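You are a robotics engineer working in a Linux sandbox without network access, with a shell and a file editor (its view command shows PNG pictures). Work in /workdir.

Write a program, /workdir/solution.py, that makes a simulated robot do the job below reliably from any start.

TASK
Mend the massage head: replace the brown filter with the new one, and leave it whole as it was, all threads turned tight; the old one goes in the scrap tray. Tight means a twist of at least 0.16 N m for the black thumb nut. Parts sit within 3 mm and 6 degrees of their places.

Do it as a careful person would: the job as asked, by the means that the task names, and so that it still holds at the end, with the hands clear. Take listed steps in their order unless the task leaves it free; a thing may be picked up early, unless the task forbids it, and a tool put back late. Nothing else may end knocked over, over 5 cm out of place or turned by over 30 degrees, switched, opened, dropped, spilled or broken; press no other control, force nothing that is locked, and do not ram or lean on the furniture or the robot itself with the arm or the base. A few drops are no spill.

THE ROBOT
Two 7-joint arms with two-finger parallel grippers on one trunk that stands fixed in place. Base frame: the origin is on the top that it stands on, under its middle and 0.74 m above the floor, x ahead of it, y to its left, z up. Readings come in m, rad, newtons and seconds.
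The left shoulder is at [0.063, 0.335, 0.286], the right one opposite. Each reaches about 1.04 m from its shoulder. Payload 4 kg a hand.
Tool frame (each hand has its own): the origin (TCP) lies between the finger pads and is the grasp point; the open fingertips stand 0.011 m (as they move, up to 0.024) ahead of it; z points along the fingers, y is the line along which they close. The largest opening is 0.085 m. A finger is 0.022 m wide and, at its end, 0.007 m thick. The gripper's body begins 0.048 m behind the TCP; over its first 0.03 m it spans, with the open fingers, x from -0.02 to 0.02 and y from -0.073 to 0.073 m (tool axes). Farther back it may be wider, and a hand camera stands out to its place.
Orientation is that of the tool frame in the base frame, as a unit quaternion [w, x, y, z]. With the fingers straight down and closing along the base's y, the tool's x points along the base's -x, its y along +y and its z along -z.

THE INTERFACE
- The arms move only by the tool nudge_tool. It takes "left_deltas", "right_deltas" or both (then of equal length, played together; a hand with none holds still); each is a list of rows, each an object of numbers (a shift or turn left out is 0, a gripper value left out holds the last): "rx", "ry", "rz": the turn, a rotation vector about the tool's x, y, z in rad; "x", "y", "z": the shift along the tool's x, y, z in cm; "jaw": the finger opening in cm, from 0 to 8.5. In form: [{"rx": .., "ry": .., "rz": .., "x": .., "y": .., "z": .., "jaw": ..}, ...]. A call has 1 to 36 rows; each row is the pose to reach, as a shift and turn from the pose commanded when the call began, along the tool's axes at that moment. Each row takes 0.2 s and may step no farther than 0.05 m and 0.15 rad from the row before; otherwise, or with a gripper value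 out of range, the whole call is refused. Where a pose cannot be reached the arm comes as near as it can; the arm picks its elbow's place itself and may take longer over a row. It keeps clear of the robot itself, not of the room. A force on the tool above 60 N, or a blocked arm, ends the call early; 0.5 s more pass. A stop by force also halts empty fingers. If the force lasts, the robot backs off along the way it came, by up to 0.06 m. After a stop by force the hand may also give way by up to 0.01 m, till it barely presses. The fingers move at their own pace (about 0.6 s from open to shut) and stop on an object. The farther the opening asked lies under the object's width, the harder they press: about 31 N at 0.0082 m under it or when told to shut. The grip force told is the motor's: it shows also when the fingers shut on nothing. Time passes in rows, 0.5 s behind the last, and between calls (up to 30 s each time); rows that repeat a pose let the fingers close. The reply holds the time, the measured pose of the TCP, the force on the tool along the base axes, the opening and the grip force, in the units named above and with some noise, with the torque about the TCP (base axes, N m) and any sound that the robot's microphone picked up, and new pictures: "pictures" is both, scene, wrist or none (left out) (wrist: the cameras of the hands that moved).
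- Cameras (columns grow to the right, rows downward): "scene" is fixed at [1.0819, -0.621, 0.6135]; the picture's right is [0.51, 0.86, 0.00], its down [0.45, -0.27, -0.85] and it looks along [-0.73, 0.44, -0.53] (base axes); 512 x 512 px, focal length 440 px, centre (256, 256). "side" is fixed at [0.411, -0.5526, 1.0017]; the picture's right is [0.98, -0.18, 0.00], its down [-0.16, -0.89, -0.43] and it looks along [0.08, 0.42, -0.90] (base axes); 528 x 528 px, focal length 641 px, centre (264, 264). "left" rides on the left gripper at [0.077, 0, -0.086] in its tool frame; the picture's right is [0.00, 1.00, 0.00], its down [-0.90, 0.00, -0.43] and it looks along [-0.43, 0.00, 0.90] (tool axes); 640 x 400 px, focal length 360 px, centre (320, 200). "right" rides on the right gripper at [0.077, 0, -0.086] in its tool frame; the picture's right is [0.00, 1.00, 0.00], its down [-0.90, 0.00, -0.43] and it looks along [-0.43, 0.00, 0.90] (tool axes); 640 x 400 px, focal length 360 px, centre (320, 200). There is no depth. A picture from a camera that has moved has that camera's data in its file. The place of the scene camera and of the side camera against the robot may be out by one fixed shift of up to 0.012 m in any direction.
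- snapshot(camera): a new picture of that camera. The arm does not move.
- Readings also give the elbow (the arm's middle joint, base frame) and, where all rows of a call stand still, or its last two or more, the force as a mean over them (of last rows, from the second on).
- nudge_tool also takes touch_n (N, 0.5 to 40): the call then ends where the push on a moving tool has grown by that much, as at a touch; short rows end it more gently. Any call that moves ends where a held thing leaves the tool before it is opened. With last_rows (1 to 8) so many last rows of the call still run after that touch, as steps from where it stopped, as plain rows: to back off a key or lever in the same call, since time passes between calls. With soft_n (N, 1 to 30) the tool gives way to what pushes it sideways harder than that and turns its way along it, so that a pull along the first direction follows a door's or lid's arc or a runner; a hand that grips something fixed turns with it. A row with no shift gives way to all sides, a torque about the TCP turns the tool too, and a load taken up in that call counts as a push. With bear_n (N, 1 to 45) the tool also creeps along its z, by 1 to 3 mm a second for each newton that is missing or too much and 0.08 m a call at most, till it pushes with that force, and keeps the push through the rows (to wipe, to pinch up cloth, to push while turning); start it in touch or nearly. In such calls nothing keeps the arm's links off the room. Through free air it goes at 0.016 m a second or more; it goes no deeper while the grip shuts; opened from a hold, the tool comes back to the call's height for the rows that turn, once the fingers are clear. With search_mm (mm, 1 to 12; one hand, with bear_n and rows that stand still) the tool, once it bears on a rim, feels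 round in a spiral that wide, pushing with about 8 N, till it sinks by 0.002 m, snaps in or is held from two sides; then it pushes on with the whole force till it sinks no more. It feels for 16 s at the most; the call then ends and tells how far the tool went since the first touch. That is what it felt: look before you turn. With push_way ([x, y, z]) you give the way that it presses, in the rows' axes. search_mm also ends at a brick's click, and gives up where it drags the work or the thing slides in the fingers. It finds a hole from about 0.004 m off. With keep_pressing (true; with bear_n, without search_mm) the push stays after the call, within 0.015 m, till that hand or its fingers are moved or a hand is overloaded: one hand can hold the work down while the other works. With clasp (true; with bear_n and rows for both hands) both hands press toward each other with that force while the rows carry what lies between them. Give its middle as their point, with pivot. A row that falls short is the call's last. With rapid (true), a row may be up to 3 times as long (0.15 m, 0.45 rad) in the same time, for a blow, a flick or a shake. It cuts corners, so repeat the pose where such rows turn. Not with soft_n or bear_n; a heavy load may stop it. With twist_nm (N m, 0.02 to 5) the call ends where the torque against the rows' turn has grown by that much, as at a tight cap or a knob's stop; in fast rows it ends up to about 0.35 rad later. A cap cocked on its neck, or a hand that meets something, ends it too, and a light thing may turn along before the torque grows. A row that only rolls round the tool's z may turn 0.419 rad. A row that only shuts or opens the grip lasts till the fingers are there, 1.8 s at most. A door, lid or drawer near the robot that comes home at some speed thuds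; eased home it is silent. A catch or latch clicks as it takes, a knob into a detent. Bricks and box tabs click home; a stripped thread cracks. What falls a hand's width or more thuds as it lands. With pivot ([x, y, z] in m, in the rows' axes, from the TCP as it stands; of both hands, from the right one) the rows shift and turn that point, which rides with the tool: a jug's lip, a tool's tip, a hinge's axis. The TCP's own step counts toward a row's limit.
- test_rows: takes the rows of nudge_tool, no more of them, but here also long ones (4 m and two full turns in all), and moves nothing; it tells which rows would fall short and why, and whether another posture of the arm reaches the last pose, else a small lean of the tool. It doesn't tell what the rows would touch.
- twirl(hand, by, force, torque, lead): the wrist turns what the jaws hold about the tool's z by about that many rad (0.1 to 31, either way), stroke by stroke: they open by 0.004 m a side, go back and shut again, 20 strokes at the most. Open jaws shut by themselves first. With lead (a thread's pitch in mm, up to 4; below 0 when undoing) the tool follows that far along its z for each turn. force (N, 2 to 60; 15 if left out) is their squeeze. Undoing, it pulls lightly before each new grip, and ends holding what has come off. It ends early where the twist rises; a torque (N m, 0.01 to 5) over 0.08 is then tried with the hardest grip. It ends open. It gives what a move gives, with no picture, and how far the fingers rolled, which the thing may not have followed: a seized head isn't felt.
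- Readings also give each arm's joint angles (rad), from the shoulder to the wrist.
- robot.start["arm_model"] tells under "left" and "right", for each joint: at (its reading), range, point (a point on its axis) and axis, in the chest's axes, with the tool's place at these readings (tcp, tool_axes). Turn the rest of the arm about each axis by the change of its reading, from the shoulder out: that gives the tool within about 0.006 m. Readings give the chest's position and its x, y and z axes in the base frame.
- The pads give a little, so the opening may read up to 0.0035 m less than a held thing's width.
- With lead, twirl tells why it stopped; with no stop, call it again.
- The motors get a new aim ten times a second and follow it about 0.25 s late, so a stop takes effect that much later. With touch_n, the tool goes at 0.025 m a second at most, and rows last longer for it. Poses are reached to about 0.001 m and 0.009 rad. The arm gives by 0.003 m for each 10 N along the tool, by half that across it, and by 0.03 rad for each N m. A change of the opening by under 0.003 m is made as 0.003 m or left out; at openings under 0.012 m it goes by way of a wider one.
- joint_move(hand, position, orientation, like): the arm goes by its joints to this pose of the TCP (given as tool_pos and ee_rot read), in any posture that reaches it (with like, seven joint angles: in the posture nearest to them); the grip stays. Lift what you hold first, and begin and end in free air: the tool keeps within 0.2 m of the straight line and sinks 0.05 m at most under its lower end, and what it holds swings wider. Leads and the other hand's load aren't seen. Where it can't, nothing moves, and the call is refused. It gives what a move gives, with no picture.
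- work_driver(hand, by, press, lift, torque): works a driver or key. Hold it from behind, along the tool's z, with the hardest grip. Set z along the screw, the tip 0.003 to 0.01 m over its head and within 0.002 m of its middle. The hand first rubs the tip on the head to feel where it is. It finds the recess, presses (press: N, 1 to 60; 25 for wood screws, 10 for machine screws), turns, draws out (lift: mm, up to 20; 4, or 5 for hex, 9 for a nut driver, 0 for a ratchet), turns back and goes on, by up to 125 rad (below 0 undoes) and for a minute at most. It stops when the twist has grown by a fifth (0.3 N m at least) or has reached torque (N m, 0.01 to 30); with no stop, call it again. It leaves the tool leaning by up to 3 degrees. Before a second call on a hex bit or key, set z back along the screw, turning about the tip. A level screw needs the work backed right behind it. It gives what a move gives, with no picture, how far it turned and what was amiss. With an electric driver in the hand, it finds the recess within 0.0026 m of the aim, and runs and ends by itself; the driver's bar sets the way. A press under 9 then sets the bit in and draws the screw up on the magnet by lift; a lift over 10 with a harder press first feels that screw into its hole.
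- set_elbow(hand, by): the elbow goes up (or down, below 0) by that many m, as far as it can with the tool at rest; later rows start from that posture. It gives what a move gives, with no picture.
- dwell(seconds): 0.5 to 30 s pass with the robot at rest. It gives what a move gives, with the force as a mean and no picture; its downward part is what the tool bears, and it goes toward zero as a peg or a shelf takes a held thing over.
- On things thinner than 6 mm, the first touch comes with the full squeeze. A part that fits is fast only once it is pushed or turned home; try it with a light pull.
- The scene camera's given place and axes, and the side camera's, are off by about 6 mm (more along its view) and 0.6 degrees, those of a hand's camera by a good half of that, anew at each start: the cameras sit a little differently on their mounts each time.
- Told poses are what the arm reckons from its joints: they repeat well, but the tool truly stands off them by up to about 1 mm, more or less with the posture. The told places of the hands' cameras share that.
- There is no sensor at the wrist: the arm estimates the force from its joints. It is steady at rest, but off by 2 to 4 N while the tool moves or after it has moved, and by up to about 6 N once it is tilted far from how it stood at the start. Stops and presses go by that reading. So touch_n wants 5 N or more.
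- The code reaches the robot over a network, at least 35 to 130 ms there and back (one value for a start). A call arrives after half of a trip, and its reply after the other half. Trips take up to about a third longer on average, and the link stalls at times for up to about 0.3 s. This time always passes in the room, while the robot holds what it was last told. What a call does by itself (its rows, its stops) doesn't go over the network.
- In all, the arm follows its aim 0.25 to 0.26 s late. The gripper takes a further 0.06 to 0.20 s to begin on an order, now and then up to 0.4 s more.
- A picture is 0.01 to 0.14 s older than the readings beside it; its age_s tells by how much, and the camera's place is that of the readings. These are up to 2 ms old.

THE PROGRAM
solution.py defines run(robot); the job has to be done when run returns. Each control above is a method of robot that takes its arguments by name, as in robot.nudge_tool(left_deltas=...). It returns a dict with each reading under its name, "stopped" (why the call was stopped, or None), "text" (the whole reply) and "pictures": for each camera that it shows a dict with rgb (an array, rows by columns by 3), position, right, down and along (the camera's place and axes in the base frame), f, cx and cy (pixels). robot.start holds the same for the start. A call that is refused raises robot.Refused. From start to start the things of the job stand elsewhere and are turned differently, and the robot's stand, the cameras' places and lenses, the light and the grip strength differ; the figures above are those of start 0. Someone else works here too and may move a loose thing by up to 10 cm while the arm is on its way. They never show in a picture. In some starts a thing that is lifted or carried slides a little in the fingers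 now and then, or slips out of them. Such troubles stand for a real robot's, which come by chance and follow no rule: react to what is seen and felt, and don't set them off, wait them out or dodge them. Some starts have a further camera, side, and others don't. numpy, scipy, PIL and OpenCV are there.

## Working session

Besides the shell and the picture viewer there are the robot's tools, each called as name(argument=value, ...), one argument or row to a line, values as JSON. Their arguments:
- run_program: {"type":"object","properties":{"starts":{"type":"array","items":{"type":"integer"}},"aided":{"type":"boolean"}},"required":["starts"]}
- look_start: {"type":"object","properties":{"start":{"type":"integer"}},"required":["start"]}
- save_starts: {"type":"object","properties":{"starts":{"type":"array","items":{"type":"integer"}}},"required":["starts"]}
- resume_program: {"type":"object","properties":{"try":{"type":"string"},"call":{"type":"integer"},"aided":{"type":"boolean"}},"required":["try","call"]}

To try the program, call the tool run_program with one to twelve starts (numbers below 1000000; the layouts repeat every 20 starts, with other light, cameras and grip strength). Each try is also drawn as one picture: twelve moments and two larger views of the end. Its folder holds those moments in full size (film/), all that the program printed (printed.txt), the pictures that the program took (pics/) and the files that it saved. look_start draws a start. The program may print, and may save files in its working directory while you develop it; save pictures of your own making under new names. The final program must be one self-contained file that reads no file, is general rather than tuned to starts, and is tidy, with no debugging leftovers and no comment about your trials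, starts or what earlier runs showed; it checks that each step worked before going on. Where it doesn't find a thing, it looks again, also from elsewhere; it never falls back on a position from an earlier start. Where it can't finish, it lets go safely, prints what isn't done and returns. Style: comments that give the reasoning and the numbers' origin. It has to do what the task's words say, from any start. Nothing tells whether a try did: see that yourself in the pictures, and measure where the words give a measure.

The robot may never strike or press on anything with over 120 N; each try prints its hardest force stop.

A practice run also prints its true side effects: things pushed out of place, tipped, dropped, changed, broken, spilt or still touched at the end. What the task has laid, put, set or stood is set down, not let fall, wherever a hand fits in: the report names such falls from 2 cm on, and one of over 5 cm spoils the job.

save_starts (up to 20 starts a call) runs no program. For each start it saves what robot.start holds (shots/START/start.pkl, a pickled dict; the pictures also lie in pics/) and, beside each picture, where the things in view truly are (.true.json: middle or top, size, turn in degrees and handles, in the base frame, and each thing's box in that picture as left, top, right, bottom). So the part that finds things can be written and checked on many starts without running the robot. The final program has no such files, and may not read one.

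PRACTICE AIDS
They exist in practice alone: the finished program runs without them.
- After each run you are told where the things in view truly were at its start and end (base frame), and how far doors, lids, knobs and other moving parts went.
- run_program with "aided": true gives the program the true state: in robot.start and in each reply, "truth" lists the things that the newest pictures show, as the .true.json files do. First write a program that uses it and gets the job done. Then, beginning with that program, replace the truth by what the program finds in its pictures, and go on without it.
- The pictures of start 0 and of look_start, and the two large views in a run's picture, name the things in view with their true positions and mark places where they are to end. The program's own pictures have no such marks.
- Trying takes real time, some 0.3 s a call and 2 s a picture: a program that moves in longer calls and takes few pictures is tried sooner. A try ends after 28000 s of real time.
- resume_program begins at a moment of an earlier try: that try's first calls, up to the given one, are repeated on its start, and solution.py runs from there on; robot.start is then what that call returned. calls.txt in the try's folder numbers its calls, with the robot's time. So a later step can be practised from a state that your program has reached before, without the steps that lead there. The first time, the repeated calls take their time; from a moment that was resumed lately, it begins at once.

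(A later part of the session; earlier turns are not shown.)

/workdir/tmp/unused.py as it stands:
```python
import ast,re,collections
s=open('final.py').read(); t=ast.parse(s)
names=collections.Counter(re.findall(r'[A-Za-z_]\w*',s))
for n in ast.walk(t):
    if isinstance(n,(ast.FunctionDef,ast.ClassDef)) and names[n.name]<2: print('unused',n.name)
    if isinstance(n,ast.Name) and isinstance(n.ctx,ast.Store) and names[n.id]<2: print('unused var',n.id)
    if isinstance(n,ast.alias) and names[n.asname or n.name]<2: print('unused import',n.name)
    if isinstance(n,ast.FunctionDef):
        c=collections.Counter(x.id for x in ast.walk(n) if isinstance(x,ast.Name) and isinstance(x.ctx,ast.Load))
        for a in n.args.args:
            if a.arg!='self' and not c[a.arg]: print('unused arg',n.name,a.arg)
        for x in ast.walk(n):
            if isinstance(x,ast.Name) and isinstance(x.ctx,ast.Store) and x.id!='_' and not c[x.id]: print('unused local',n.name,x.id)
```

run_program(
  starts=[204,205,207,208,209,214,215,213,202,206,211,218],
  aided=true,
)

```text
start 204: the program ran to its end; ended at 880 s after 389 calls; force stops 0; side effects: none; picture: runs/039_start204/film.png
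truly, at the start (base frame, m): massage head middle [0.261, -0.1, 0.043], turned 83.0 degrees; new filter middle [0.172, -0.337, 0.019], turned 90.0 degrees; green roller middle [0.271, -0.125, 0.055], turned 83.0 degrees; green roller middle [0.277, -0.077, 0.055], turned 83.0 degrees; grey sealing frame middle [0.274, -0.101, 0.069], turned 83.0 degrees; black thumb nut middle [0.265, -0.171, 0.075], turned 83.0 degrees; black thumb nut middle [0.283, -0.032, 0.075], turned 83.0 degrees; brown filter middle [0.274, -0.101, 0.027], turned 83.0 degrees; scrap tray top [0.195, 0.09, 0.012], turned 90.0 degrees; service board middle [0.24, -0.1, 0.004], turned 90.0 degrees
truly, at the end (base frame, m): massage head middle [0.262, -0.1, 0.043], turned 83.0 degrees; new filter middle [0.276, -0.101, 0.027], turned 83.0 degrees; green roller middle [0.272, -0.125, 0.054], turned 83.0 degrees; green roller middle [0.277, -0.078, 0.054], turned 83.0 degrees; grey sealing frame middle [0.275, -0.101, 0.069], turned 83.0 degrees; black thumb nut middle [0.266, -0.171, 0.075], turned 115.0 degrees; black thumb nut middle [0.283, -0.032, 0.075], turned -164.0 degrees; brown filter middle [0.199, 0.088, 0.023], turned 89.0 degrees; scrap tray top [0.196, 0.089, 0.012], turned 90.0 degrees; service board middle [0.24, -0.101, 0.004], turned 90.0 degrees; scrap tray middle [0.196, 0.089, 0.019], turned 90.0 degrees
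Done: the new filter is in, both nuts are tight and the old filter is in the tray.

start 205: the program ran to its end; ended at 834 s after 334 calls; force stops 0; side effects: none; picture: runs/039_start205/film.png
truly, at the start (base frame, m): massage head middle [0.271, -0.094, 0.043], turned 85.0 degrees; new filter middle [0.306, -0.278, 0.019], turned 17.0 degrees; green roller middle [0.282, -0.119, 0.055], turned 85.0 degrees; green roller middle [0.285, -0.071, 0.055], turned 85.0 degrees; grey sealing frame middle [0.284, -0.095, 0.069], turned 85.0 degrees; black thumb nut middle [0.278, -0.165, 0.075], turned 85.0 degrees; black thumb nut middle [0.289, -0.025, 0.075], turned 85.0 degrees; brown filter middle [0.284, -0.095, 0.027], turned 85.0 degrees; scrap tray top [0.212, 0.084, 0.012], turned 93.0 degrees; scrap tray middle [0.212, 0.084, 0.019], turned 93.0 degrees; service board middle [0.268, -0.103, 0.004], turned 93.0 degrees
truly, at the end (base frame, m): massage head middle [0.271, -0.096, 0.043], turned 86.0 degrees; new filter middle [0.285, -0.096, 0.027], turned 86.0 degrees; green roller middle [0.281, -0.12, 0.054], turned 86.0 degrees; green roller middle [0.286, -0.073, 0.054], turned 86.0 degrees; grey sealing frame middle [0.284, -0.097, 0.069], turned 85.0 degrees; black thumb nut middle [0.279, -0.167, 0.075], turned -130.0 degrees; black thumb nut middle [0.289, -0.027, 0.075], turned -114.0 degrees; brown filter middle [0.213, 0.084, 0.023], turned 94.0 degrees; scrap tray top [0.212, 0.084, 0.012], turned 93.0 degrees; service board middle [0.268, -0.103, 0.004], turned 93.0 degrees; scrap tray middle [0.212, 0.084, 0.019], turned 93.0 degrees
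Done: the new filter is in, both nuts are tight and the old filter is in the tray.

start 207: the program ran to its end; ended at 900 s after 370 calls; force stops 0; side effects: none; picture: runs/039_start207/film.png
truly, at the start (base frame, m): massage head middle [0.277, -0.158, 0.043], turned 85.0 degrees; new filter middle [0.272, -0.345, 0.019], turned 17.0 degrees; green roller middle [0.288, -0.183, 0.055], turned 85.0 degrees; green roller middle [0.292, -0.136, 0.055], turned 85.0 degrees; grey sealing frame middle [0.29, -0.16, 0.069], turned 85.0 degrees; black thumb nut middle [0.284, -0.229, 0.075], turned 85.0 degrees; black thumb nut middle [0.296, -0.09, 0.075], turned 85.0 degrees; brown filter middle [0.29, -0.16, 0.027], turned 85.0 degrees; scrap tray top [0.224, 0.076, 0.012], turned 87.0 degrees; service board middle [0.259, -0.116, 0.004], turned 87.0 degrees; scrap tray middle [0.224, 0.076, 0.019], turned 87.0 degrees
truly, at the end (base frame, m): massage head middle [0.277, -0.16, 0.043], turned 85.0 degrees; new filter middle [0.29, -0.162, 0.027], turned -95.0 degrees; green roller middle [0.288, -0.186, 0.054], turned -95.0 degrees; green roller middle [0.292, -0.138, 0.054], turned 85.0 degrees; grey sealing frame middle [0.29, -0.162, 0.069], turned 84.0 degrees; black thumb nut middle [0.283, -0.231, 0.075], turned -170.0 degrees; black thumb nut middle [0.296, -0.092, 0.075], turned -148.0 degrees; brown filter middle [0.225, 0.076, 0.023], turned 87.0 degrees; scrap tray top [0.224, 0.076, 0.012], turned 87.0 degrees; service board middle [0.259, -0.116, 0.004], turned 87.0 degrees; scrap tray middle [0.224, 0.076, 0.019], turned 87.0 degrees
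Setback: the fingers missed the roller.
Done: the new filter is in, both nuts are tight and the old filter is in the tray.

start 208: the program ran to its end; ended at 907 s after 378 calls; force stops 0; side effects: none; picture: runs/039_start208/film.png
truly, at the start (base frame, m): massage head middle [0.268, -0.091, 0.043], turned 92.0 degrees; new filter middle [0.293, -0.287, 0.019], turned 22.0 degrees; green roller middle [0.282, -0.115, 0.055], turned 92.0 degrees; green roller middle [0.28, -0.067, 0.055], turned 92.0 degrees; grey sealing frame middle [0.281, -0.091, 0.069], turned 92.0 degrees; black thumb nut middle [0.284, -0.161, 0.075], turned 92.0 degrees; black thumb nut middle [0.279, -0.021, 0.075], turned 92.0 degrees; brown filter middle [0.281, -0.091, 0.027], turned 92.0 degrees; scrap tray top [0.225, 0.091, 0.012], turned 87.0 degrees; scrap tray middle [0.225, 0.091, 0.019], turned 87.0 degrees; service board middle [0.261, -0.101, 0.004], turned 87.0 degrees
truly, at the end (base frame, m): massage head middle [0.269, -0.092, 0.043], turned 92.0 degrees; new filter middle [0.282, -0.092, 0.027], turned -88.0 degrees; green roller middle [0.284, -0.115, 0.054], turned 92.0 degrees; green roller middle [0.281, -0.068, 0.054], turned 92.0 degrees; grey sealing frame middle [0.283, -0.092, 0.069], turned 92.0 degrees; black thumb nut middle [0.285, -0.162, 0.075], turned -163.0 degrees; black thumb nut middle [0.28, -0.022, 0.075], turned -109.0 degrees; brown filter middle [0.229, 0.09, 0.023], turned 87.0 degrees; scrap tray top [0.226, 0.09, 0.012], turned 87.0 degrees; service board middle [0.262, -0.101, 0.004], turned 87.0 degrees; scrap tray middle [0.226, 0.09, 0.019], turned 87.0 degrees
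Setback: the fingers missed the thumb nut.
Done: the new filter is in, both nuts are tight and the old filter is in the tray.

start 209: the program ran to its end; ended at 896 s after 387 calls; force stops 0; side effects: none; picture: runs/039_start209/film.png
truly, at the start (base frame, m): massage head middle [0.288, -0.114, 0.043], turned 85.0 degrees; new filter middle [0.266, -0.264, 0.019], turned -124.0 degrees; green roller middle [0.299, -0.139, 0.055], turned 85.0 degrees; green roller middle [0.303, -0.091, 0.055], turned 85.0 degrees; grey sealing frame middle [0.301, -0.115, 0.069], turned 85.0 degrees; black thumb nut middle [0.295, -0.185, 0.075], turned 85.0 degrees; black thumb nut middle [0.307, -0.045, 0.075], turned 85.0 degrees; brown filter middle [0.301, -0.115, 0.027], turned 85.0 degrees; scrap tray top [0.222, 0.046, 0.012], turned 89.0 degrees; service board middle [0.264, -0.145, 0.004], turned 89.0 degrees; scrap tray middle [0.222, 0.046, 0.019], turned 89.0 degrees
truly, at the end (base frame, m): massage head middle [0.29, -0.113, 0.043], turned 85.0 degrees; new filter middle [0.303, -0.114, 0.027], turned -95.0 degrees; green roller middle [0.301, -0.138, 0.054], turned 85.0 degrees; green roller middle [0.305, -0.09, 0.054], turned 85.0 degrees; grey sealing frame middle [0.302, -0.113, 0.069], turned 85.0 degrees; black thumb nut middle [0.297, -0.184, 0.075], turned 121.0 degrees; black thumb nut middle [0.309, -0.044, 0.075], turned -178.0 degrees; brown filter middle [0.224, 0.045, 0.023], turned 88.0 degrees; scrap tray top [0.223, 0.046, 0.012], turned 89.0 degrees; service board middle [0.264, -0.145, 0.004], turned 89.0 degrees; scrap tray middle [0.223, 0.046, 0.019], turned 89.0 degrees
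Setback: the fingers missed the new filter.
Done: the new filter is in, both nuts are tight and the old filter is in the tray.

start 214: the program ran to its end; ended at 832 s after 359 calls; force stops 0; side effects: none; picture: runs/039_start214/film.png
truly, at the start (base frame, m): massage head middle [0.267, -0.1, 0.043], turned 79.0 degrees; new filter middle [0.236, -0.289, 0.019], turned 125.0 degrees; green roller middle [0.275, -0.126, 0.055], turned 79.0 degrees; green roller middle [0.284, -0.079, 0.055], turned 79.0 degrees; grey sealing frame middle [0.28, -0.103, 0.069], turned 79.0 degrees; black thumb nut middle [0.267, -0.172, 0.075], turned 79.0 degrees; black thumb nut middle [0.293, -0.034, 0.075], turned 79.0 degrees; brown filter middle [0.28, -0.103, 0.027], turned 79.0 degrees; scrap tray top [0.216, 0.066, 0.012], turned 89.0 degrees; scrap tray middle [0.216, 0.066, 0.019], turned 89.0 degrees; service board middle [0.257, -0.125, 0.004], turned 89.0 degrees
truly, at the end (base frame, m): massage head middle [0.267, -0.101, 0.043], turned 79.0 degrees; new filter middle [0.28, -0.103, 0.027], turned 79.0 degrees; green roller middle [0.275, -0.127, 0.054], turned 79.0 degrees; green roller middle [0.283, -0.079, 0.054], turned 79.0 degrees; grey sealing frame middle [0.28, -0.103, 0.069], turned 79.0 degrees; black thumb nut middle [0.267, -0.172, 0.075], turned -177.0 degrees; black thumb nut middle [0.293, -0.034, 0.075], turned -153.0 degrees; brown filter middle [0.219, 0.065, 0.023], turned 88.0 degrees; scrap tray top [0.217, 0.066, 0.012], turned 89.0 degrees; service board middle [0.257, -0.125, 0.004], turned 89.0 degrees; scrap tray middle [0.217, 0.066, 0.019], turned 89.0 degrees
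Done: the new filter is in, both nuts are tight and the old filter is in the tray.

start 215: the program ran to its end; ended at 990 s after 420 calls; force stops 0; side effects: none; picture: runs/039_start215/film.png
truly, at the start (base frame, m): massage head middle [0.264, -0.152, 0.043], turned 95.0 degrees; new filter middle [0.252, -0.299, 0.019], turned -25.0 degrees; green roller middle [0.279, -0.175, 0.055], turned 95.0 degrees; green roller middle [0.274, -0.127, 0.055], turned 95.0 degrees; grey sealing frame middle [0.277, -0.151, 0.069], turned 95.0 degrees; black thumb nut middle [0.283, -0.22, 0.075], turned 95.0 degrees; black thumb nut middle [0.27, -0.081, 0.075], turned 95.0 degrees; brown filter middle [0.277, -0.151, 0.027], turned 95.0 degrees; scrap tray top [0.217, 0.043, 0.012], turned 90.0 degrees; service board middle [0.262, -0.147, 0.004], turned 90.0 degrees; scrap tray middle [0.217, 0.043, 0.019], turned 90.0 degrees
truly, at the end (base frame, m): massage head middle [0.264, -0.151, 0.043], turned 95.0 degrees; new filter middle [0.277, -0.15, 0.027], turned 95.0 degrees; green roller middle [0.279, -0.174, 0.054], turned 95.0 degrees; green roller middle [0.275, -0.127, 0.054], turned 95.0 degrees; grey sealing frame middle [0.278, -0.15, 0.069], turned 95.0 degrees; black thumb nut middle [0.283, -0.22, 0.075], turned -100.0 degrees; black thumb nut middle [0.271, -0.08, 0.075], turned -156.0 degrees; brown filter middle [0.222, 0.043, 0.023], turned 90.0 degrees; scrap tray top [0.218, 0.043, 0.012], turned 90.0 degrees; service board middle [0.262, -0.147, 0.004], turned 90.0 degrees; scrap tray middle [0.218, 0.043, 0.019], turned 90.0 degrees
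Setback: the fingers missed the roller.
Setback: stopped in row 3 (left hand): the held thing left the tool; the commanded pose is now the measured one.
Setback: stopped in row 4 (left hand): the held thing left the tool; the commanded pose is now the measured one.
Done: the new filter is in, both nuts are tight and the old filter is in the tray.

start 213: the program ran to its end; ended at 804 s after 345 calls; force stops 0; side effects: none; picture: runs/039_start213/film.png
truly, at the start (base frame, m): massage head middle [0.386, 0.141, 0.043], turned 38.0 degrees; new filter middle [0.281, -0.006, 0.019], turned -70.0 degrees; green roller middle [0.375, 0.116, 0.055], turned 38.0 degrees; green roller middle [0.413, 0.146, 0.055], turned 38.0 degrees; grey sealing frame middle [0.394, 0.131, 0.069], turned 38.0 degrees; black thumb nut middle [0.339, 0.087, 0.075], turned 38.0 degrees; black thumb nut middle [0.449, 0.174, 0.075], turned 38.0 degrees; brown filter middle [0.394, 0.131, 0.027], turned 38.0 degrees; scrap tray top [0.525, 0.291, 0.012], turned 37.0 degrees; scrap tray middle [0.525, 0.291, 0.019], turned 37.0 degrees; service board middle [0.4, 0.141, 0.004], turned 37.0 degrees; purple towel middle [0.341, 0.786, 0.02], its own corners [[0.283, 0.736, 0.003], [0.382, 0.718, 0.007], [0.477, 0.813, 0.008], [0.232, 0.783, 0.009]], 29% lying open
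truly, at the end (base frame, m): massage head middle [0.386, 0.144, 0.043], turned 37.0 degrees; new filter middle [0.394, 0.134, 0.027], turned -142.0 degrees; green roller middle [0.374, 0.119, 0.054], turned 38.0 degrees; green roller middle [0.413, 0.148, 0.054], turned 38.0 degrees; grey sealing frame middle [0.393, 0.134, 0.069], turned 37.0 degrees; black thumb nut middle [0.338, 0.091, 0.075], turned 111.0 degrees; black thumb nut middle [0.45, 0.176, 0.075], turned -157.0 degrees; brown filter middle [0.526, 0.29, 0.023], turned 37.0 degrees; scrap tray top [0.526, 0.291, 0.012], turned 37.0 degrees; service board middle [0.4, 0.141, 0.004], turned 37.0 degrees; scrap tray middle [0.526, 0.291, 0.019], turned 37.0 degrees
Done: the new filter is in, both nuts are tight and the old filter is in the tray.

start 202: the program ran to its end; ended at 847 s after 361 calls; force stops 0; side effects: none; picture: runs/039_start202/film.png
truly, at the start (base frame, m): massage head middle [0.4, -0.221, 0.043], turned 9.0 degrees; new filter middle [0.145, -0.168, 0.018], turned 12.0 degrees; green roller middle [0.378, -0.237, 0.055], turned 9.0 degrees; green roller middle [0.426, -0.23, 0.055], turned 9.0 degrees; grey sealing frame middle [0.402, -0.234, 0.069], turned 9.0 degrees; black thumb nut middle [0.333, -0.245, 0.075], turned 9.0 degrees; black thumb nut middle [0.471, -0.223, 0.075], turned 9.0 degrees; brown filter middle [0.402, -0.234, 0.027], turned 9.0 degrees; scrap tray top [0.606, -0.169, 0.012], turned -2.0 degrees; scrap tray middle [0.606, -0.169, 0.019], turned -2.0 degrees; service board middle [0.414, -0.207, 0.004], turned -2.0 degrees; service leaflet middle [0.526, 0.271, 0.133], turned 2.0 degrees
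truly, at the end (base frame, m): massage head middle [0.403, -0.221, 0.043], turned 9.0 degrees; new filter middle [0.404, -0.234, 0.027], turned 9.0 degrees; green roller middle [0.381, -0.237, 0.054], turned 9.0 degrees; green roller middle [0.429, -0.229, 0.054], turned 8.0 degrees; grey sealing frame middle [0.404, -0.233, 0.069], turned 9.0 degrees; black thumb nut middle [0.336, -0.244, 0.075], turned 115.0 degrees; black thumb nut middle [0.474, -0.223, 0.075], turned 108.0 degrees; brown filter middle [0.607, -0.167, 0.023], turned -2.0 degrees; scrap tray top [0.606, -0.169, 0.012], turned -2.0 degrees; service board middle [0.415, -0.207, 0.004], turned -2.0 degrees; scrap tray middle [0.606, -0.169, 0.019], turned -2.0 degrees; service leaflet middle [0.526, 0.271, 0.133], turned 2.0 degrees; card terminal middle [0.67, 0.61, 0.16], turned 90.0 degrees
Setback: the new filter needs another grip.
Done: the new filter is in, both nuts are tight and the old filter is in the tray.

start 206: the program ran to its end; ended at 824 s after 359 calls; force stops 0; side effects: none; picture: runs/039_start206/film.png
truly, at the start (base frame, m): massage head middle [0.387, -0.208, 0.043], turned 11.0 degrees; new filter middle [0.142, -0.124, 0.019], turned 168.0 degrees; green roller middle [0.366, -0.225, 0.055], turned 11.0 degrees; green roller middle [0.413, -0.216, 0.055], turned 11.0 degrees; grey sealing frame middle [0.389, -0.221, 0.069], turned 11.0 degrees; black thumb nut middle [0.321, -0.234, 0.075], turned 11.0 degrees; black thumb nut middle [0.458, -0.207, 0.075], turned 11.0 degrees; brown filter middle [0.389, -0.221, 0.027], turned 11.0 degrees; scrap tray top [0.59, -0.145, 0.012], turned 0.0 degrees; service leaflet middle [0.506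, 0.256, 0.133], turned -1.0 degrees; scrap tray middle [0.59, -0.145, 0.019], turned 0.0 degrees; service board middle [0.4, -0.19, 0.004], turned 0.0 degrees
truly, at the end (base frame, m): massage head middle [0.387, -0.207, 0.043], turned 10.0 degrees; new filter middle [0.389, -0.22, 0.027], turned 10.0 degrees; green roller middle [0.365, -0.224, 0.054], turned 10.0 degrees; green roller middle [0.413, -0.215, 0.054], turned 10.0 degrees; grey sealing frame middle [0.389, -0.219, 0.069], turned 10.0 degrees; black thumb nut middle [0.32, -0.232, 0.075], turned 88.0 degrees; black thumb nut middle [0.458, -0.208, 0.075], turned 178.0 degrees; brown filter middle [0.591, -0.143, 0.023], turned -1.0 degrees; scrap tray top [0.591, -0.145, 0.012], turned 0.0 degrees; service board middle [0.401, -0.19, 0.004], turned 0.0 degrees; scrap tray middle [0.591, -0.145, 0.019], turned 0.0 degrees; service leaflet middle [0.506, 0.256, 0.133], turned -1.0 degrees
Done: the new filter is in, both nuts are tight and the old filter is in the tray.

start 211: the program ran to its end; ended at 913 s after 406 calls; force stops 0; side effects: none; picture: runs/039_start211/film.png
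truly, at the start (base frame, m): massage head middle [0.381, -0.237, 0.043], turned 2.0 degrees; new filter middle [0.163, -0.195, 0.019], turned 86.0 degrees; green roller middle [0.357, -0.251, 0.055], turned 2.0 degrees; green roller middle [0.405, -0.249, 0.055], turned 2.0 degrees; grey sealing frame middle [0.381, -0.25, 0.069], turned 2.0 degrees; black thumb nut middle [0.311, -0.253, 0.075], turned 2.0 degrees; black thumb nut middle [0.451, -0.247, 0.075], turned 2.0 degrees; brown filter middle [0.381, -0.25, 0.027], turned 2.0 degrees; scrap tray top [0.607, -0.16, 0.012], turned 2.0 degrees; service board middle [0.419, -0.213, 0.004], turned 2.0 degrees; scrap tray middle [0.607, -0.16, 0.019], turned 2.0 degrees; service leaflet middle [0.504, 0.264, 0.133], turned -5.0 degrees
truly, at the end (base frame, m): massage head middle [0.384, -0.238, 0.043], turned 3.0 degrees; new filter middle [0.384, -0.251, 0.027], turned -177.0 degrees; green roller middle [0.361, -0.253, 0.054], turned 3.0 degrees; green roller middle [0.409, -0.25, 0.054], turned 2.0 degrees; grey sealing frame middle [0.385, -0.251, 0.069], turned 2.0 degrees; black thumb nut middle [0.314, -0.254, 0.075], turned 142.0 degrees; black thumb nut middle [0.454, -0.248, 0.075], turned 103.0 degrees; brown filter middle [0.607, -0.157, 0.023], turned 2.0 degrees; scrap tray top [0.608, -0.16, 0.012], turned 2.0 degrees; service board middle [0.42, -0.213, 0.004], turned 2.0 degrees; scrap tray middle [0.608, -0.16, 0.019], turned 2.0 degrees; service leaflet middle [0.504, 0.264, 0.133], turned -5.0 degrees
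Setback: stopped in row 3 (right hand): the held thing left the tool; the commanded pose is now the measured one.
Done: the new filter is in, both nuts are tight and the old filter is in the tray.

start 218: the program ran to its end; ended at 972 s after 413 calls; force stops 0; side effects: none; picture: runs/039_start218/film.png
truly, at the start (base frame, m): massage head middle [0.581, -0.212, 0.043], turned -6.0 degrees; new filter middle [0.337, -0.155, 0.019], turned -24.0 degrees; green roller middle [0.555, -0.223, 0.055], turned -6.0 degrees; green roller middle [0.603, -0.227, 0.055], turned -6.0 degrees; grey sealing frame middle [0.579, -0.225, 0.069], turned -6.0 degrees; black thumb nut middle [0.51, -0.218, 0.075], turned -6.0 degrees; black thumb nut middle [0.649, -0.232, 0.075], turned -6.0 degrees; brown filter middle [0.579, -0.225, 0.027], turned -6.0 degrees; scrap tray top [0.757, -0.163, 0.012], turned -1.0 degrees; service leaflet middle [0.491, 0.285, 0.133], turned 0.0 degrees; service board middle [0.566, -0.204, 0.004], turned -1.0 degrees; scrap tray middle [0.757, -0.163, 0.019], turned -1.0 degrees
truly, at the end (base frame, m): massage head middle [0.579, -0.213, 0.043], turned -5.0 degrees; new filter middle [0.579, -0.227, 0.027], turned 175.0 degrees; green roller middle [0.555, -0.224, 0.054], turned 175.0 degrees; green roller middle [0.603, -0.228, 0.054], turned -5.0 degrees; grey sealing frame middle [0.577, -0.225, 0.069], turned -5.0 degrees; black thumb nut middle [0.509, -0.219, 0.075], turned 151.0 degrees; black thumb nut middle [0.648, -0.232, 0.075], turned 130.0 degrees; brown filter middle [0.757, -0.165, 0.023], turned 179.0 degrees; scrap tray top [0.757, -0.163, 0.012], turned -1.0 degrees; service board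 middle [0.566, -0.203, 0.004], turned -1.0 degrees; scrap tray middle [0.757, -0.163, 0.019], turned -1.0 degrees; service leaflet middle [0.491, 0.285, 0.133], turned 0.0 degrees
Setback: the fingers missed the roller.
Setback: the fingers missed the roller.
Setback: stopped in row 4 (right hand): the held thing left the tool; the commanded pose is now the measured one.
Done: the new filter is in, both nuts are tight and the old filter is in the tray.
```

```bash
cd /workdir && ls && ls src && cat src/[1-7]0_*.py > solution.py && cp solution.py final.py && wc solution.py && awk 'length>100' solution.py | head && python3 tmp/unused.py; diff -r src src_039 | head
```

```text
__pycache__
ed.py
final.py
final_035.py
keep
lg
lib0.py
ll
lw.py
mont.py
ov.py
pics
py
rect.py
rep.py
runs
shots
sl.py
solution.py
src
src_023
src_034
src_039
start0
summ.py
tags.py
tmp
tw.py
vt.py
10_geometry.py
20_shapes.py
30_vision.py
40_parts.py
50_arm.py
60_bench.py
70_job.py
aided.py
aided2.py
arm0.py
cyc.py
dev.py
force.py
inject.py
 1576 10262 78735 solution.py
unused arg limbs eye
```

```bash
cd /workdir && sed -n 1,520p solution.py
```

```text
"""Replaces the filter of a massage head.

The head is a stack: housing, filter, two rollers, sealing frame and two thumb nuts. One arm takes
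it apart from the top, lays each part aside on a free place, puts the brown filter in the scrap
tray, builds the stack up again round the new filter and turns both nuts tight.

The seats leave about 1 mm of play, less than the cameras' stated places are off. So the hand
camera is calibrated on the head itself, and every pose comes from fitting a model of the thing to
the edges in a close picture, taken just before the fingers go down. Each step checks its result.
If that fails, the hand is cleared, the part is searched for and the step is done again.
"""

from contextlib import suppress
from dataclasses import dataclass
from functools import cached_property
from itertools import islice, product

import cv2
import numpy as np
from scipy.spatial.transform import Rotation

PI = np.pi
MM = 0.001
inv = np.linalg.inv
norm = np.linalg.norm


# ---------------------------------------------------------------------------------------------
# Poses: 4 x 4 matrices in the base frame, in metres.

def pose(x=0., y=0., z=0., yaw=0.):
    T = np.eye(4)
    T[:2, :2] = [[np.cos(yaw), -np.sin(yaw)], [np.sin(yaw), np.cos(yaw)]]
    T[:3, 3] = x, y, z
    return T


def turn(x=0., y=0., z=0.):
    T = np.eye(4)
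    T[:3, :3] = Rotation.from_rotvec([x, y, z]).as_matrix()
    return T


def wrap(angle, period=2 * PI):
    return (angle + period / 2) % period - period / 2


def yaw_of(T):
    """The heading of the x axis, taken from y so that a lean about y leaves it alone."""
    up = np.sign(T[2, 2])
    return np.arctan2(-up * T[0, 1], up * T[1, 1])


def tilt_of(tool):
    """The angle between a tool's fingers and straight down."""
    return np.arccos(np.clip(-tool[2, 2], -1, 1))


def rotvec_of(T):
    return Rotation.from_matrix(T[:3, :3]).as_rotvec()


def raised(T, by):
    return pose(z=by) @ T


def at_height(T, z):
    return raised(T, z - T[2, 3])


def level(T):
    return pose(*T[:3, 3], yaw_of(T))


def apart(A, B):
    """The distance of two poses as seen from above."""
    return norm(A[:2, 3] - B[:2, 3])


def carried(T, points):
    return points @ T[:3, :3].T + T[:3, 3]


DOWN = turn(x=PI)           # fingers straight down, the camera on the side of the heading


# ---------------------------------------------------------------------------------------------
# The parts as boxes and rods. Sizes are given in mm, as measured in rectified pictures.

SPACING = 2 * MM            # between sample points on an edge: about 5 px in a close view
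OVERCUT = 1e-6              # so that rounding leaves no skin over a cut that ends flush


class Box:
    def __init__(self, length, width, bottom, top, x=0, y=0, cut=False):
        self.middle = np.array([x, y, (bottom + top) / 2]) * MM
        self.half = np.array([length, width, top - bottom]) / 2 * MM + OVERCUT * cut
        self.cut = cut

    def holds(self, points):
        return (np.abs(points - self.middle) < self.half).all(-1)

    def creases(self):
        """Rows of: a point on an edge, its tangent, the normals of the two faces."""
        for k in range(3):
            along, a, b = np.roll(np.eye(3), -k, 0)
            count = int(2 * self.half[k] / SPACING)
            for u, v in ((a, b), (a, -b), (-a, b), (-a, -b)):
                for s in (2 * np.arange(count) + 1) / max(count, 1) - 1:
                    yield self.middle + self.half * (u + v + s * along), along, u, v

    def limbs(self, eye):
        return ()


class Rod:
    """A cylinder from `start` to `end` along z or, if level, along y at that height.

    Rounded ends show their edge `blunt` inside the mantle.
    """

    def __init__(self, diameter, start, end, x=0, level=None, blunt=0, cut=False):
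        middle = (start + end) / 2 * MM
        self.place = (pose(x * MM, 0, middle) if level is None
                      else pose(x * MM, middle, level * MM) @ turn(x=PI / 2))
        self.mantle, self.radius = diameter / 2 * MM, (diameter / 2 - blunt) * MM
        self.half, self.cut = (end - start) / 2 * MM + OVERCUT * cut, cut

    def holds(self, points):
        x, y, z = np.moveaxis(carried(inv(self.place), points), -1, 0)
        return (np.abs(z) < self.half) & (x * x + y * y < self.radius ** 2)

    def _radial(self, angle):
        return self.place[:3, :2] @ [np.cos(angle), np.sin(angle)]

    def creases(self):
        axis, middle = self.place[:3, 2:].T
        for angle in np.arange(0, 2 * PI, 0.7 * SPACING / self.radius):
            out = self._radial(angle)
            for end in (axis, -axis):
                yield middle + self.radius * out + self.half * end, np.cross(axis, out), out, end

    def limbs(self, eye):
        """Like creases, for the two lines along which the mantle turns away from the eye."""
        axis, middle = self.place[:3, 2:].T
        x, y, _ = carried(inv(self.place), eye)
        if self.cut or np.hypot(x, y) <= self.mantle:
            return
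        for side in (1, -1):
            out = self._radial(np.arctan2(y, x) + side * np.arccos(self.mantle / np.hypot(x, y)))
            for s in np.arange(SPACING / 2 - self.half, self.half, 0.7 * SPACING):
                yield middle + self.mantle * out + s * axis, axis, out, out


class Shape:
    """Solids added or cut away in their order."""

    def __init__(self, *solids):
        self.solids = solids
        rows = np.array([row for solid in solids for row in solid.creases()])
        # Of four probes round a true edge one or three lie in the material; two mean a flat face.
        probes = [self.holds(rows[:, 0] + 0.2 * MM * (a * rows[:, 2] + b * rows[:, 3]))
                  for a in (1, -1) for b in (1, -1)]
        self.creases = rows[np.sum(probes, 0) % 2 == 1]
        self.low, self.high = self.creases[:, 0].min(0), self.creases[:, 0].max(0)
        self.middle = (self.low + self.high) / 2
        # Points in the material, 1.5 mm inside its bounds so that mere contact is no overlap.
        cloud = self.middle + (self.high - self.low - 3 * MM) * np.random.default_rng(0).uniform(
            -0.5, 0.5, (2000, 3))
        self.bulk = cloud[self.holds(cloud)]

    def holds(self, points):
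        inside = np.zeros(points.shape[:-1], bool)
        for solid in self.solids:
            inside[solid.holds(points)] = not solid.cut
        return inside

    def hides(self, rays):
        """Which rays (rows of points) pass through the material."""
        near = ((rays > self.low) & (rays < self.high)).all(-1)
        near[near] = self.holds(rays[near])
        return near.any(-1)

    def edges(self, eye):
        limbs = np.reshape([row for solid in self.solids for row in solid.limbs(eye)], (-1, 4, 3))
        rows = np.concatenate([self.creases, limbs])
        return rows[:, 0], rows[:, 1]


# Each origin lies in the middle of the underside, the roller's on its axle.
BOARD = Shape(Box(519, 219, 7.5, 8))                                # its blue top
HOUSING = Shape(
    Box(163, 90, 0, 52), Box(116, 74, 8, 52, cut=True),
    *(Box(9.5, 8, 42.5, 52, x, y, cut=True) for x in (-24, 24) for y in (-41, 41)),  # axle slots
    Box(81.4, 53, 8, 15), Box(75.4, 47, 8, 15, cut=True),           # rim round the filter
    *(Rod(5.8, 52, 69.4, x) for x in (-70, 70)))                    # studs
FRAME = Shape(
    Box(164, 90, 0, 5), Box(116.4, 74.4, 0, 5, cut=True),
    *(Box(79, 7.5, 5, 17.5, y=y) for y in (-41, 41)),               # rails
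    *(Rod(8, 0, 5, x, cut=True) for x in (-70, 70)))
NUT = Shape(Rod(25.6, 8, 20), Rod(16, 0, 8), Rod(6.4, 0, 20, cut=True))
ROLLER = Shape(Rod(28, -34.3, 34.3, level=0, blunt=0.7),
               Rod(7.7, 34.3, 44.2, level=0), Rod(7.7, -44.2, -34.3, level=0))
FILTER = Shape(Box(72, 43.7, 0, 7.1), Box(11.7, 27.3, 7.1, 21.6))
# Of the mirroring tray only the rim and the floor show dependable edges.
TRAY = Shape(Box(107, 83, 22, 23.5), Box(104.5, 79.5, 22, 23.5, cut=True), Box(96.5, 71, 3, 4))
# In the fingers' way there is more: the tray's sloping walls, and a spout on one side of the head.
OBSTACLES = {TRAY: Shape(Box(112, 87, 0, 23), Box(96, 71, 4, 23, cut=True)),
             HOUSING: Shape(Box(16, 142, 12, 28), *HOUSING.solids)}

# ---------------------------------------------------------------------------------------------
# Pictures, and fitting the shapes to their edges.

TIP = 23.5 * MM             # the fingertips ahead of the TCP at openings up to 4 cm
WIDEST = 0.085              # the jaws' largest opening
FAINT = 0.02                # gradient of the faintest edge that counts, ten times the grain's
RAY = np.r_[0.7, 1.5, np.arange(2.5, 110, 2.5)] * MM    # steps thinner than the thinnest wall

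PLAIN, GROUND, BLUE, BROWN, GREEN, BLACK = range(6)


def drawn_back(opening):
    """How far the fingertips stay behind TIP, as the fingers swing out on their links."""
    return 12.5 * MM * (opening / WIDEST) ** 3


class View:
    """A picture with its camera's pose; `mount` corrects the pose that the robot tells."""

    def __init__(self, picture, mount=np.eye(4)):
        self.rgb = np.asarray(picture['rgb'], np.float32)
        self.f = picture['f']
        self.centre = np.array([picture['cx'], picture['cy']]) - 0.5
        self.told = pose(*picture['position'])
        axes = np.transpose([picture[name] for name in ('right', 'down', 'along')])
        self.told[:3, :3] = Rotation.from_matrix(axes).as_matrix()
        self.camera = self.told @ mount
        self.clear = np.pad(np.ones(np.subtract(self.rgb.shape[:2], 8), np.float32), 4)
        # The square root gives edges on the black nuts as much weight as those on bright metal.
        self.tone = cv2.GaussianBlur(np.sqrt(self.rgb / 255), (0, 0), 0.7)
        gy, gx = np.gradient(self.tone, axis=(0, 1))
        xx, yy, xy = (gx * gx).sum(2), (gy * gy).sum(2), (gx * gy).sum(2)
        # Cosine and sine of twice the gradient's direction, fading out where there is no edge.
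        self.grain = np.dstack([xx - yy, 2 * xy]) / (xx + yy + FAINT ** 2)[..., None]
        # Log(red / blue) is -0.3 on the board, 0.15 on grey and green and 0.65 on the wood, and
        # the rollers' surplus of green is 0.2; the limits lie midway, beyond any colour cast.
        red, green, blue = np.moveaxis(2 * np.log(self.tone + 0.01), 2, 0)
        cold, warm = red - blue < -0.08, red - blue > 0.45
        plain = ~cold & ~warm
        self.colours = np.float32(np.dstack(
            [plain, ~plain, cold, warm, plain & (green - (red + blue) / 2 > 0.11),
             plain * np.clip(2 * (np.median(green) - green), 0, 1)]))

    def mask_fingers(self, tool, opening):
        """Blanks out each finger: its pad, and the links that spread to the gripper's body."""
        tool = tool @ pose(z=-drawn_back(opening))
        inner = opening / 2 / MM
        pad = [(11.5, inner + y, z) for y in (-0.5, 9) for z in (24, -15)]
        link = [(7.5, inner + 13, 13), (7.5, inner + 4, 13), (14, inner + 3, -25),
                (14, inner + 19, -15), (14, inner + 19, -25)]
        lever = [(20, inner + 3, -16), (20, inner + 18, -16), (20, 6, -60), (20, 22, -60)]
        outer = [(15, inner + 19, -19), (15, inner + 32, -19), (15, 73, -50), (15, 22, -60)]
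        for side in (1, -1):
            for corners in (pad, link, lever, outer):
                points = np.array([(s * x, side * y, z) for x, y, z in corners for s in (1, -1)])
                outline = self.project(carried(tool, points * MM)).astype(np.int32)
                cv2.fillConvexPoly(self.clear, cv2.convexHull(outline), 0)

    def project(self, points, camera=None):
        local = carried(inv(self.camera if camera is None else camera), points)
        return self.centre + self.f * local[..., :2] / np.maximum(local[..., 2:], 0.01)

    def edges(self, bodies, others):
        """The points on the bodies' edges that this view can see, and their normals in it."""
        eye = self.camera[:3, 3]
        found = [(T, *shape.edges(carried(inv(T), eye))) for shape, T in bodies]
        points = np.concatenate([carried(T, p) for T, p, _ in found])
        tangents = np.concatenate([t @ T[:3, :3].T for T, _, t in found])
        toward = (eye - points) / norm(eye - points, axis=1, keepdims=True)
        # An edge that points at the eye shrinks to a dot and has no direction.
        seen = (sample(self.clear, self.project(points)) > 0.99) & (
            np.abs((toward * tangents).sum(1)) < 0.94)
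        for shape, T in [*bodies, *others]:
            rays = points[seen, None] + toward[seen, None] * RAY[:, None]
            seen[seen] = ~shape.hides(carried(inv(T), rays))
        points, tangents = points[seen], tangents[seen]
        du, dv = (self.project(points + 0.1 * MM * tangents) - self.project(points)).T
        return points, np.c_[-dv, du] / np.hypot(du, dv)[:, None]

    def alignment(self, pixels, normals):
        """From 1 where the picture has a clear edge with that normal to -1 where one crosses."""
        nx, ny = normals.T
        return (sample(self.grain, pixels) * np.c_[nx * nx - ny * ny, 2 * nx * ny]).sum(-1)

    @cached_property
    def gaps(self):
        """For eight directions, how far each pixel is from an edge that runs that way."""
        edge = cv2.Canny(np.uint8(255 * self.tone), 30, 50, L2gradient=True) * self.clear > 0
        way = np.arctan2(self.grain[..., 1], self.grain[..., 0]) / 2 + PI / 2
        return np.array([cv2.distanceTransform(
            np.uint8(~edge | (np.abs(wrap(way - k * PI / 8, PI)) > PI / 9)), cv2.DIST_L2, 3)
            for k in range(8)])

    def match(self, pixels, normals, reach):
        """How far along each normal the likeliest edge lies (px); NaN where there is none."""
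        steps = np.arange(-reach - 1, reach + 1.1, 0.5)
        line = pixels[:, None] + normals[:, None] * steps[:, None]
        aside = normals[:, None, ::-1] * [1, -1]
        profile = np.mean([sample(self.tone, line + k * aside) for k in (-1.5, 0, 1.5)], 0)
        slope = norm(profile[:, 2:] - profile[:, :-2], axis=2)
        before, here, after = slope[:, :-2], slope[:, 1:-1], slope[:, 2:]
        peak = (here > before) & (here >= after) & (here > FAINT)
        where = steps[2:-2] + 0.25 * (after - before) / np.maximum(2 * here - before - after, 1e-6)
        best = np.argmax(peak * np.sqrt(here) * np.exp(-(steps[2:-2] / reach) ** 2), 1)
        return np.where(peak.any(1), where[np.arange(len(best)), best], np.nan)


def sample(image, pixels):
    grid = pixels.astype(np.float32).reshape(len(pixels), -1, 2)
    values = cv2.remap(image, grid, None, cv2.INTER_LINEAR)
    return values.reshape(pixels.shape[:-1] + image.shape[2:])


def plan(views, middle, reach, cell):
    """The colours that any view shows on a level square round `middle`; rows run along its x."""
    ticks = cell * np.arange(-round(reach / cell), round(reach / cell) + 1)
    points = carried(middle, np.stack(np.meshgrid(ticks, ticks, [0], indexing='ij'), -1)[:, :, 0])
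    return points, np.max([sample(view.colours * view.clear[..., None], view.project(points))
                           for view in views], 0)


def lookalikes(views, pattern, middle, reach):
    """Up to four level poses round `middle` that match a colour pattern, best first.

    The pattern lists rectangles (colour, length, width in mm), each inside the one before. The
    worst filled of them gives the score, which is halved if the first colour goes on outside.
    """
    first, length, width = pattern[0]
    cell = max(2.5, length / 50)
    points, colours = plan(views, middle, reach, cell * MM)
    layers = [(first, length + 8 * cell, width + 8 * cell), *pattern]
    half = int(np.hypot(length, width) / 2 / cell) + 6
    x, y = np.mgrid[-half:half + 1, -half:half + 1] * cell
    yaws, scores, found = np.arange(0, PI, PI / 36), [], []
    for cos, sin in zip(np.cos(yaws), np.sin(yaws)):
        areas = [(np.abs(cos * x + sin * y) < a / 2) & (np.abs(cos * y - sin * x) < b / 2)
                 for _, a, b in layers]
        rings = [area & ~hole for area, hole in zip(areas, areas[1:] + [np.False_])]
        outside, *filled = [cv2.filter2D(colours[..., layer[0]], -1, ring / ring.sum())
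                            for layer, ring in zip(layers, rings)]
        scores.append(np.min(filled, 0) * (1 - outside / 2))
    scores = np.array(scores)
    while scores.max() > 0.25 and len(found) < 4:
        k, i, j = np.unravel_index(scores.argmax(), scores.shape)
        found.append(pose(*points[i, j], yaws[k] + yaw_of(middle)))
        scores[:, norm(points - points[i, j], axis=2) < 0.7 * width * MM] = 0
    return found


def moved(motion, bodies):
    return [(shape, motion @ T) for shape, T in bodies]


def motion_of(p):
    return pose(*p[:3]) @ turn(*p[3:])


def sweep(view, bodies, others, about, spans):
    """Tries a grid of motions and returns the one that lays the most edges along the picture's.

    `spans` bounds three shifts and three turns along the axes of the pose `about`. The grid is
    so fine that an edge moves about 2 px from one try to the next.
    """
    step = 2 * norm(view.camera[:3, 3] - about[:3, 3]) / view.f
    lever = max(norm(T[:3, 3] - about[:3, 3]) + 0.7 * norm(shape.high) for shape, T in bodies)
    ticks = [size * np.arange(-round(span / size), round(span / size) + 1)
             for span, size in zip(spans, [step] * 3 + [1.5 * step / lever] * 3)]
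    shifts, turns = (np.stack(np.meshgrid(*t), -1).reshape(-1, 3) for t in (ticks[:3], ticks[3:]))
    shifts = shifts @ about[:3, :3].T
    best, best_score = np.eye(4), 0
    for angles in turns:
        motion = about @ turn(*angles) @ inv(about)
        points, normals = view.edges(moved(motion, bodies), others)
        if len(points) < 10:
            continue
        thin = slice(None, None, len(points) // 300 + 1)
        points, normals = points[thin], normals[thin]
        scores = view.alignment(view.project(points + shifts[:, None]), normals).mean(1)
        if scores.max() > best_score:
            best, best_score = pose(*shifts[scores.argmax()]) @ motion, scores.max()
    return best


def refine(views, bodies, others, about, spans, mount_spans=np.zeros(6)):
    """Draws the bodies' edges onto the nearest ones in the views by least squares.

    Returns the bodies' motion, the share of their edges that then lie on one in
    the pictures, and a correction of the camera's mount if `mount_spans` sets that free.
    """
    scale = np.r_[spans, mount_spans]
    free = np.flatnonzero(scale)

    def unpack(x):
        p = np.zeros(12)
        p[free] = x * scale[free]
        return about @ motion_of(p[:6]) @ inv(about), motion_of(p[6:])

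    def pixels(x):
        motion, mount = unpack(x)
        return [view.project(carried(motion, points), view.camera @ mount)
                for view, points, _ in seen]

    def across(x):
        return np.concatenate([(at * normals).sum(1) for at, (*_, normals) in zip(pixels(x), seen)])

    def misses(x, reach):
        return np.concatenate([view.match(at, normals, reach)
                               for at, (view, _, normals) in zip(pixels(x), seen)])

    seen = [(view, *view.edges(bodies, others)) for view in views]
    seen = [entry for entry in seen if len(entry[1]) >= 10]
    if not seen:
        return np.eye(4), 0., np.eye(4)
    x = np.zeros(len(free))
    for reach in (5, 3, 2, 2):
        goal = across(x) + misses(x, reach)
        found = np.isfinite(goal)
        J = np.transpose([(across(x + 1e-3 * e) - across(x))[found] for e in np.eye(len(x))]) / 1e-3
        for _ in range(4):
            error = (goal - across(x))[found]
            # Neighbouring points err together, so all of them count as 50 that are good to
            # 0.3 px, against the spans as standard deviations. Far misses count ever less.
            weighted = J.T * 50 / len(goal) / 0.3 ** 2 / (1 + (4 * error / reach) ** 2)
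            x += np.linalg.solve(weighted @ J + np.eye(len(x)), weighted @ error - x)
    # Edges are rounded and parts have play, by up to 1 mm: more than a pixel from close by.
    slack = max(1, MM * views[0].f / norm(views[0].camera[:3, 3] - about[:3, 3]))
    aligned = np.concatenate([view.alignment(at, normals)
                              for at, (view, _, normals) in zip(pixels(x), seen)])
    motion, mount = unpack(x)
    return motion, np.mean((np.abs(misses(x, 3)) < slack) & (aligned > 0.3)), mount


def hunt(views, shape, paints, middle, reach, taken):
    """Likely poses of a shape that may lie any way up and on anything, but not at `taken` places.

    Random poses round `middle` climb toward a better likeness in ever smaller steps, while the
    worse ones drop out. `paints` are the colours of the shape's first solids.
    """
    rng = np.random.default_rng(len(views))
    # Its outline as seen from 300 sides, so that no ray needs to be followed later on.
    sides = Rotation.random(300, rng).apply([0, 0, 1])
    outlines = []
    for side in sides:
        points, tangents = shape.edges(shape.middle + 0.2 * side)
        seen = np.flatnonzero(~shape.hides(points[:, None] + side * RAY[:, None]))
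        seen = seen[np.linspace(0, len(seen) - 1, 48).astype(int)]
        outlines.append(np.r_[points[seen], points[seen] + MM * tangents[seen]])
    dabs = [(point, paint) for solid, paint in zip(shape.solids, paints)
            for point in shape.bulk[solid.holds(shape.bulk)][:12]]
    points, colours = map(np.array, zip(*dabs))
    outlines = np.float32([np.r_[outline, points] for outline in outlines] - shape.middle)

    def likeness(places, turns, blur):
        total = -sum(norm(places - place, axis=1) < 0.02 for place in taken)
        for view in views:
            axes = view.camera[:3, :3].T @ turns
            local = carried(inv(view.camera), places)[:, None]
            points = outlines[np.argmin((local @ axes)[:, 0] @ sides.T, 1)]
            points = points @ np.float32(axes.swapaxes(1, 2)) + np.float32(local)
            u, v = (view.centre[k] + view.f * points[..., k] / points[..., 2] for k in (0, 1))
            way = np.arctan2(v[:, 48:96] - v[:, :48], u[:, 48:96] - u[:, :48])
            v, u = (np.clip(w + 0.5, 0, size - 1).astype(int)
                    for w, size in zip((v, u), view.clear.shape))
            gap = view.gaps[np.rint(way / PI * 8).astype(int) % 8, v[:, :48], u[:, :48]]
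            near = 1 / (1 + (gap * local[..., 2] / view.f / blur) ** 2)
            # Where the view is blocked, nothing speaks for or against.
            clear = view.clear[v, u] > 0
            total = total + np.where(clear[:, :48], near, 0.3).mean(1) + 0.5 * np.where(
                clear[:, 96:], view.colours[v[:, 96:], u[:, 96:], colours], 0.5).mean(1)
        return total

    count = 30000
    places = np.c_[rng.normal(middle[:2, 3], reach / 2, (count, 2)), rng.uniform(0, 0.1, count)]
    tilts = rng.normal(size=(count, 3)) * [1, 1, 0] * rng.choice([0.1, 0.4, 2], (count, 1))
    turns = (Rotation.from_rotvec(tilts)
             * Rotation.from_rotvec(rng.uniform(0, 2 * PI, (count, 1)) * [0, 0, 1])).as_matrix()
    lever = norm(shape.high - shape.middle)
    for count, step in ((2000, 8 * MM), (700, 5 * MM), (300, 3 * MM), (150, 2 * MM), (80, MM)):
        scores = likeness(places, turns, step)
        best = np.argsort(-scores)[:count]
        places, turns, scores = places[best], turns[best], scores[best]
        for _ in range(30):
            shifts, angles = rng.normal(0, step / 2, (2, count, 3))
            tried = places + shifts, Rotation.from_rotvec(2 * angles / lever).as_matrix() @ turns
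            new = likeness(*tried, step)
            up = new > scores
            places[up], turns[up], scores[up] = tried[0][up], tried[1][up], new[up]
    for k in np.argsort(-scores)[:6]:
        T = pose(*places[k])
        T[:3, :3] = turns[k]
        yield T @ pose(*-shape.middle)


# ---------------------------------------------------------------------------------------------
# The things on the bench: how they look, where they sit and how they are gripped.

KNOB = 26 * MM              # a thumb nut across its flats
PAD = 11 * MM               # half a finger's width
LEANS = np.radians([0, 10, -10, 20, -20, 30, -30, 45, -45])


@dataclass(eq=False)
class Part:
    name: str
    shape: Shape
    pattern: list               # its colours from above, see `lookalikes`
    face: float                 # the height of that pattern over its origin
    paints: tuple = ()          # its colours from any side, see `hunt`
    turns: tuple = (1, 1, 1)    # its axes about which a turn can be seen
    holds: tuple = ()           # the ways to grip it, best first; see `hold`
```

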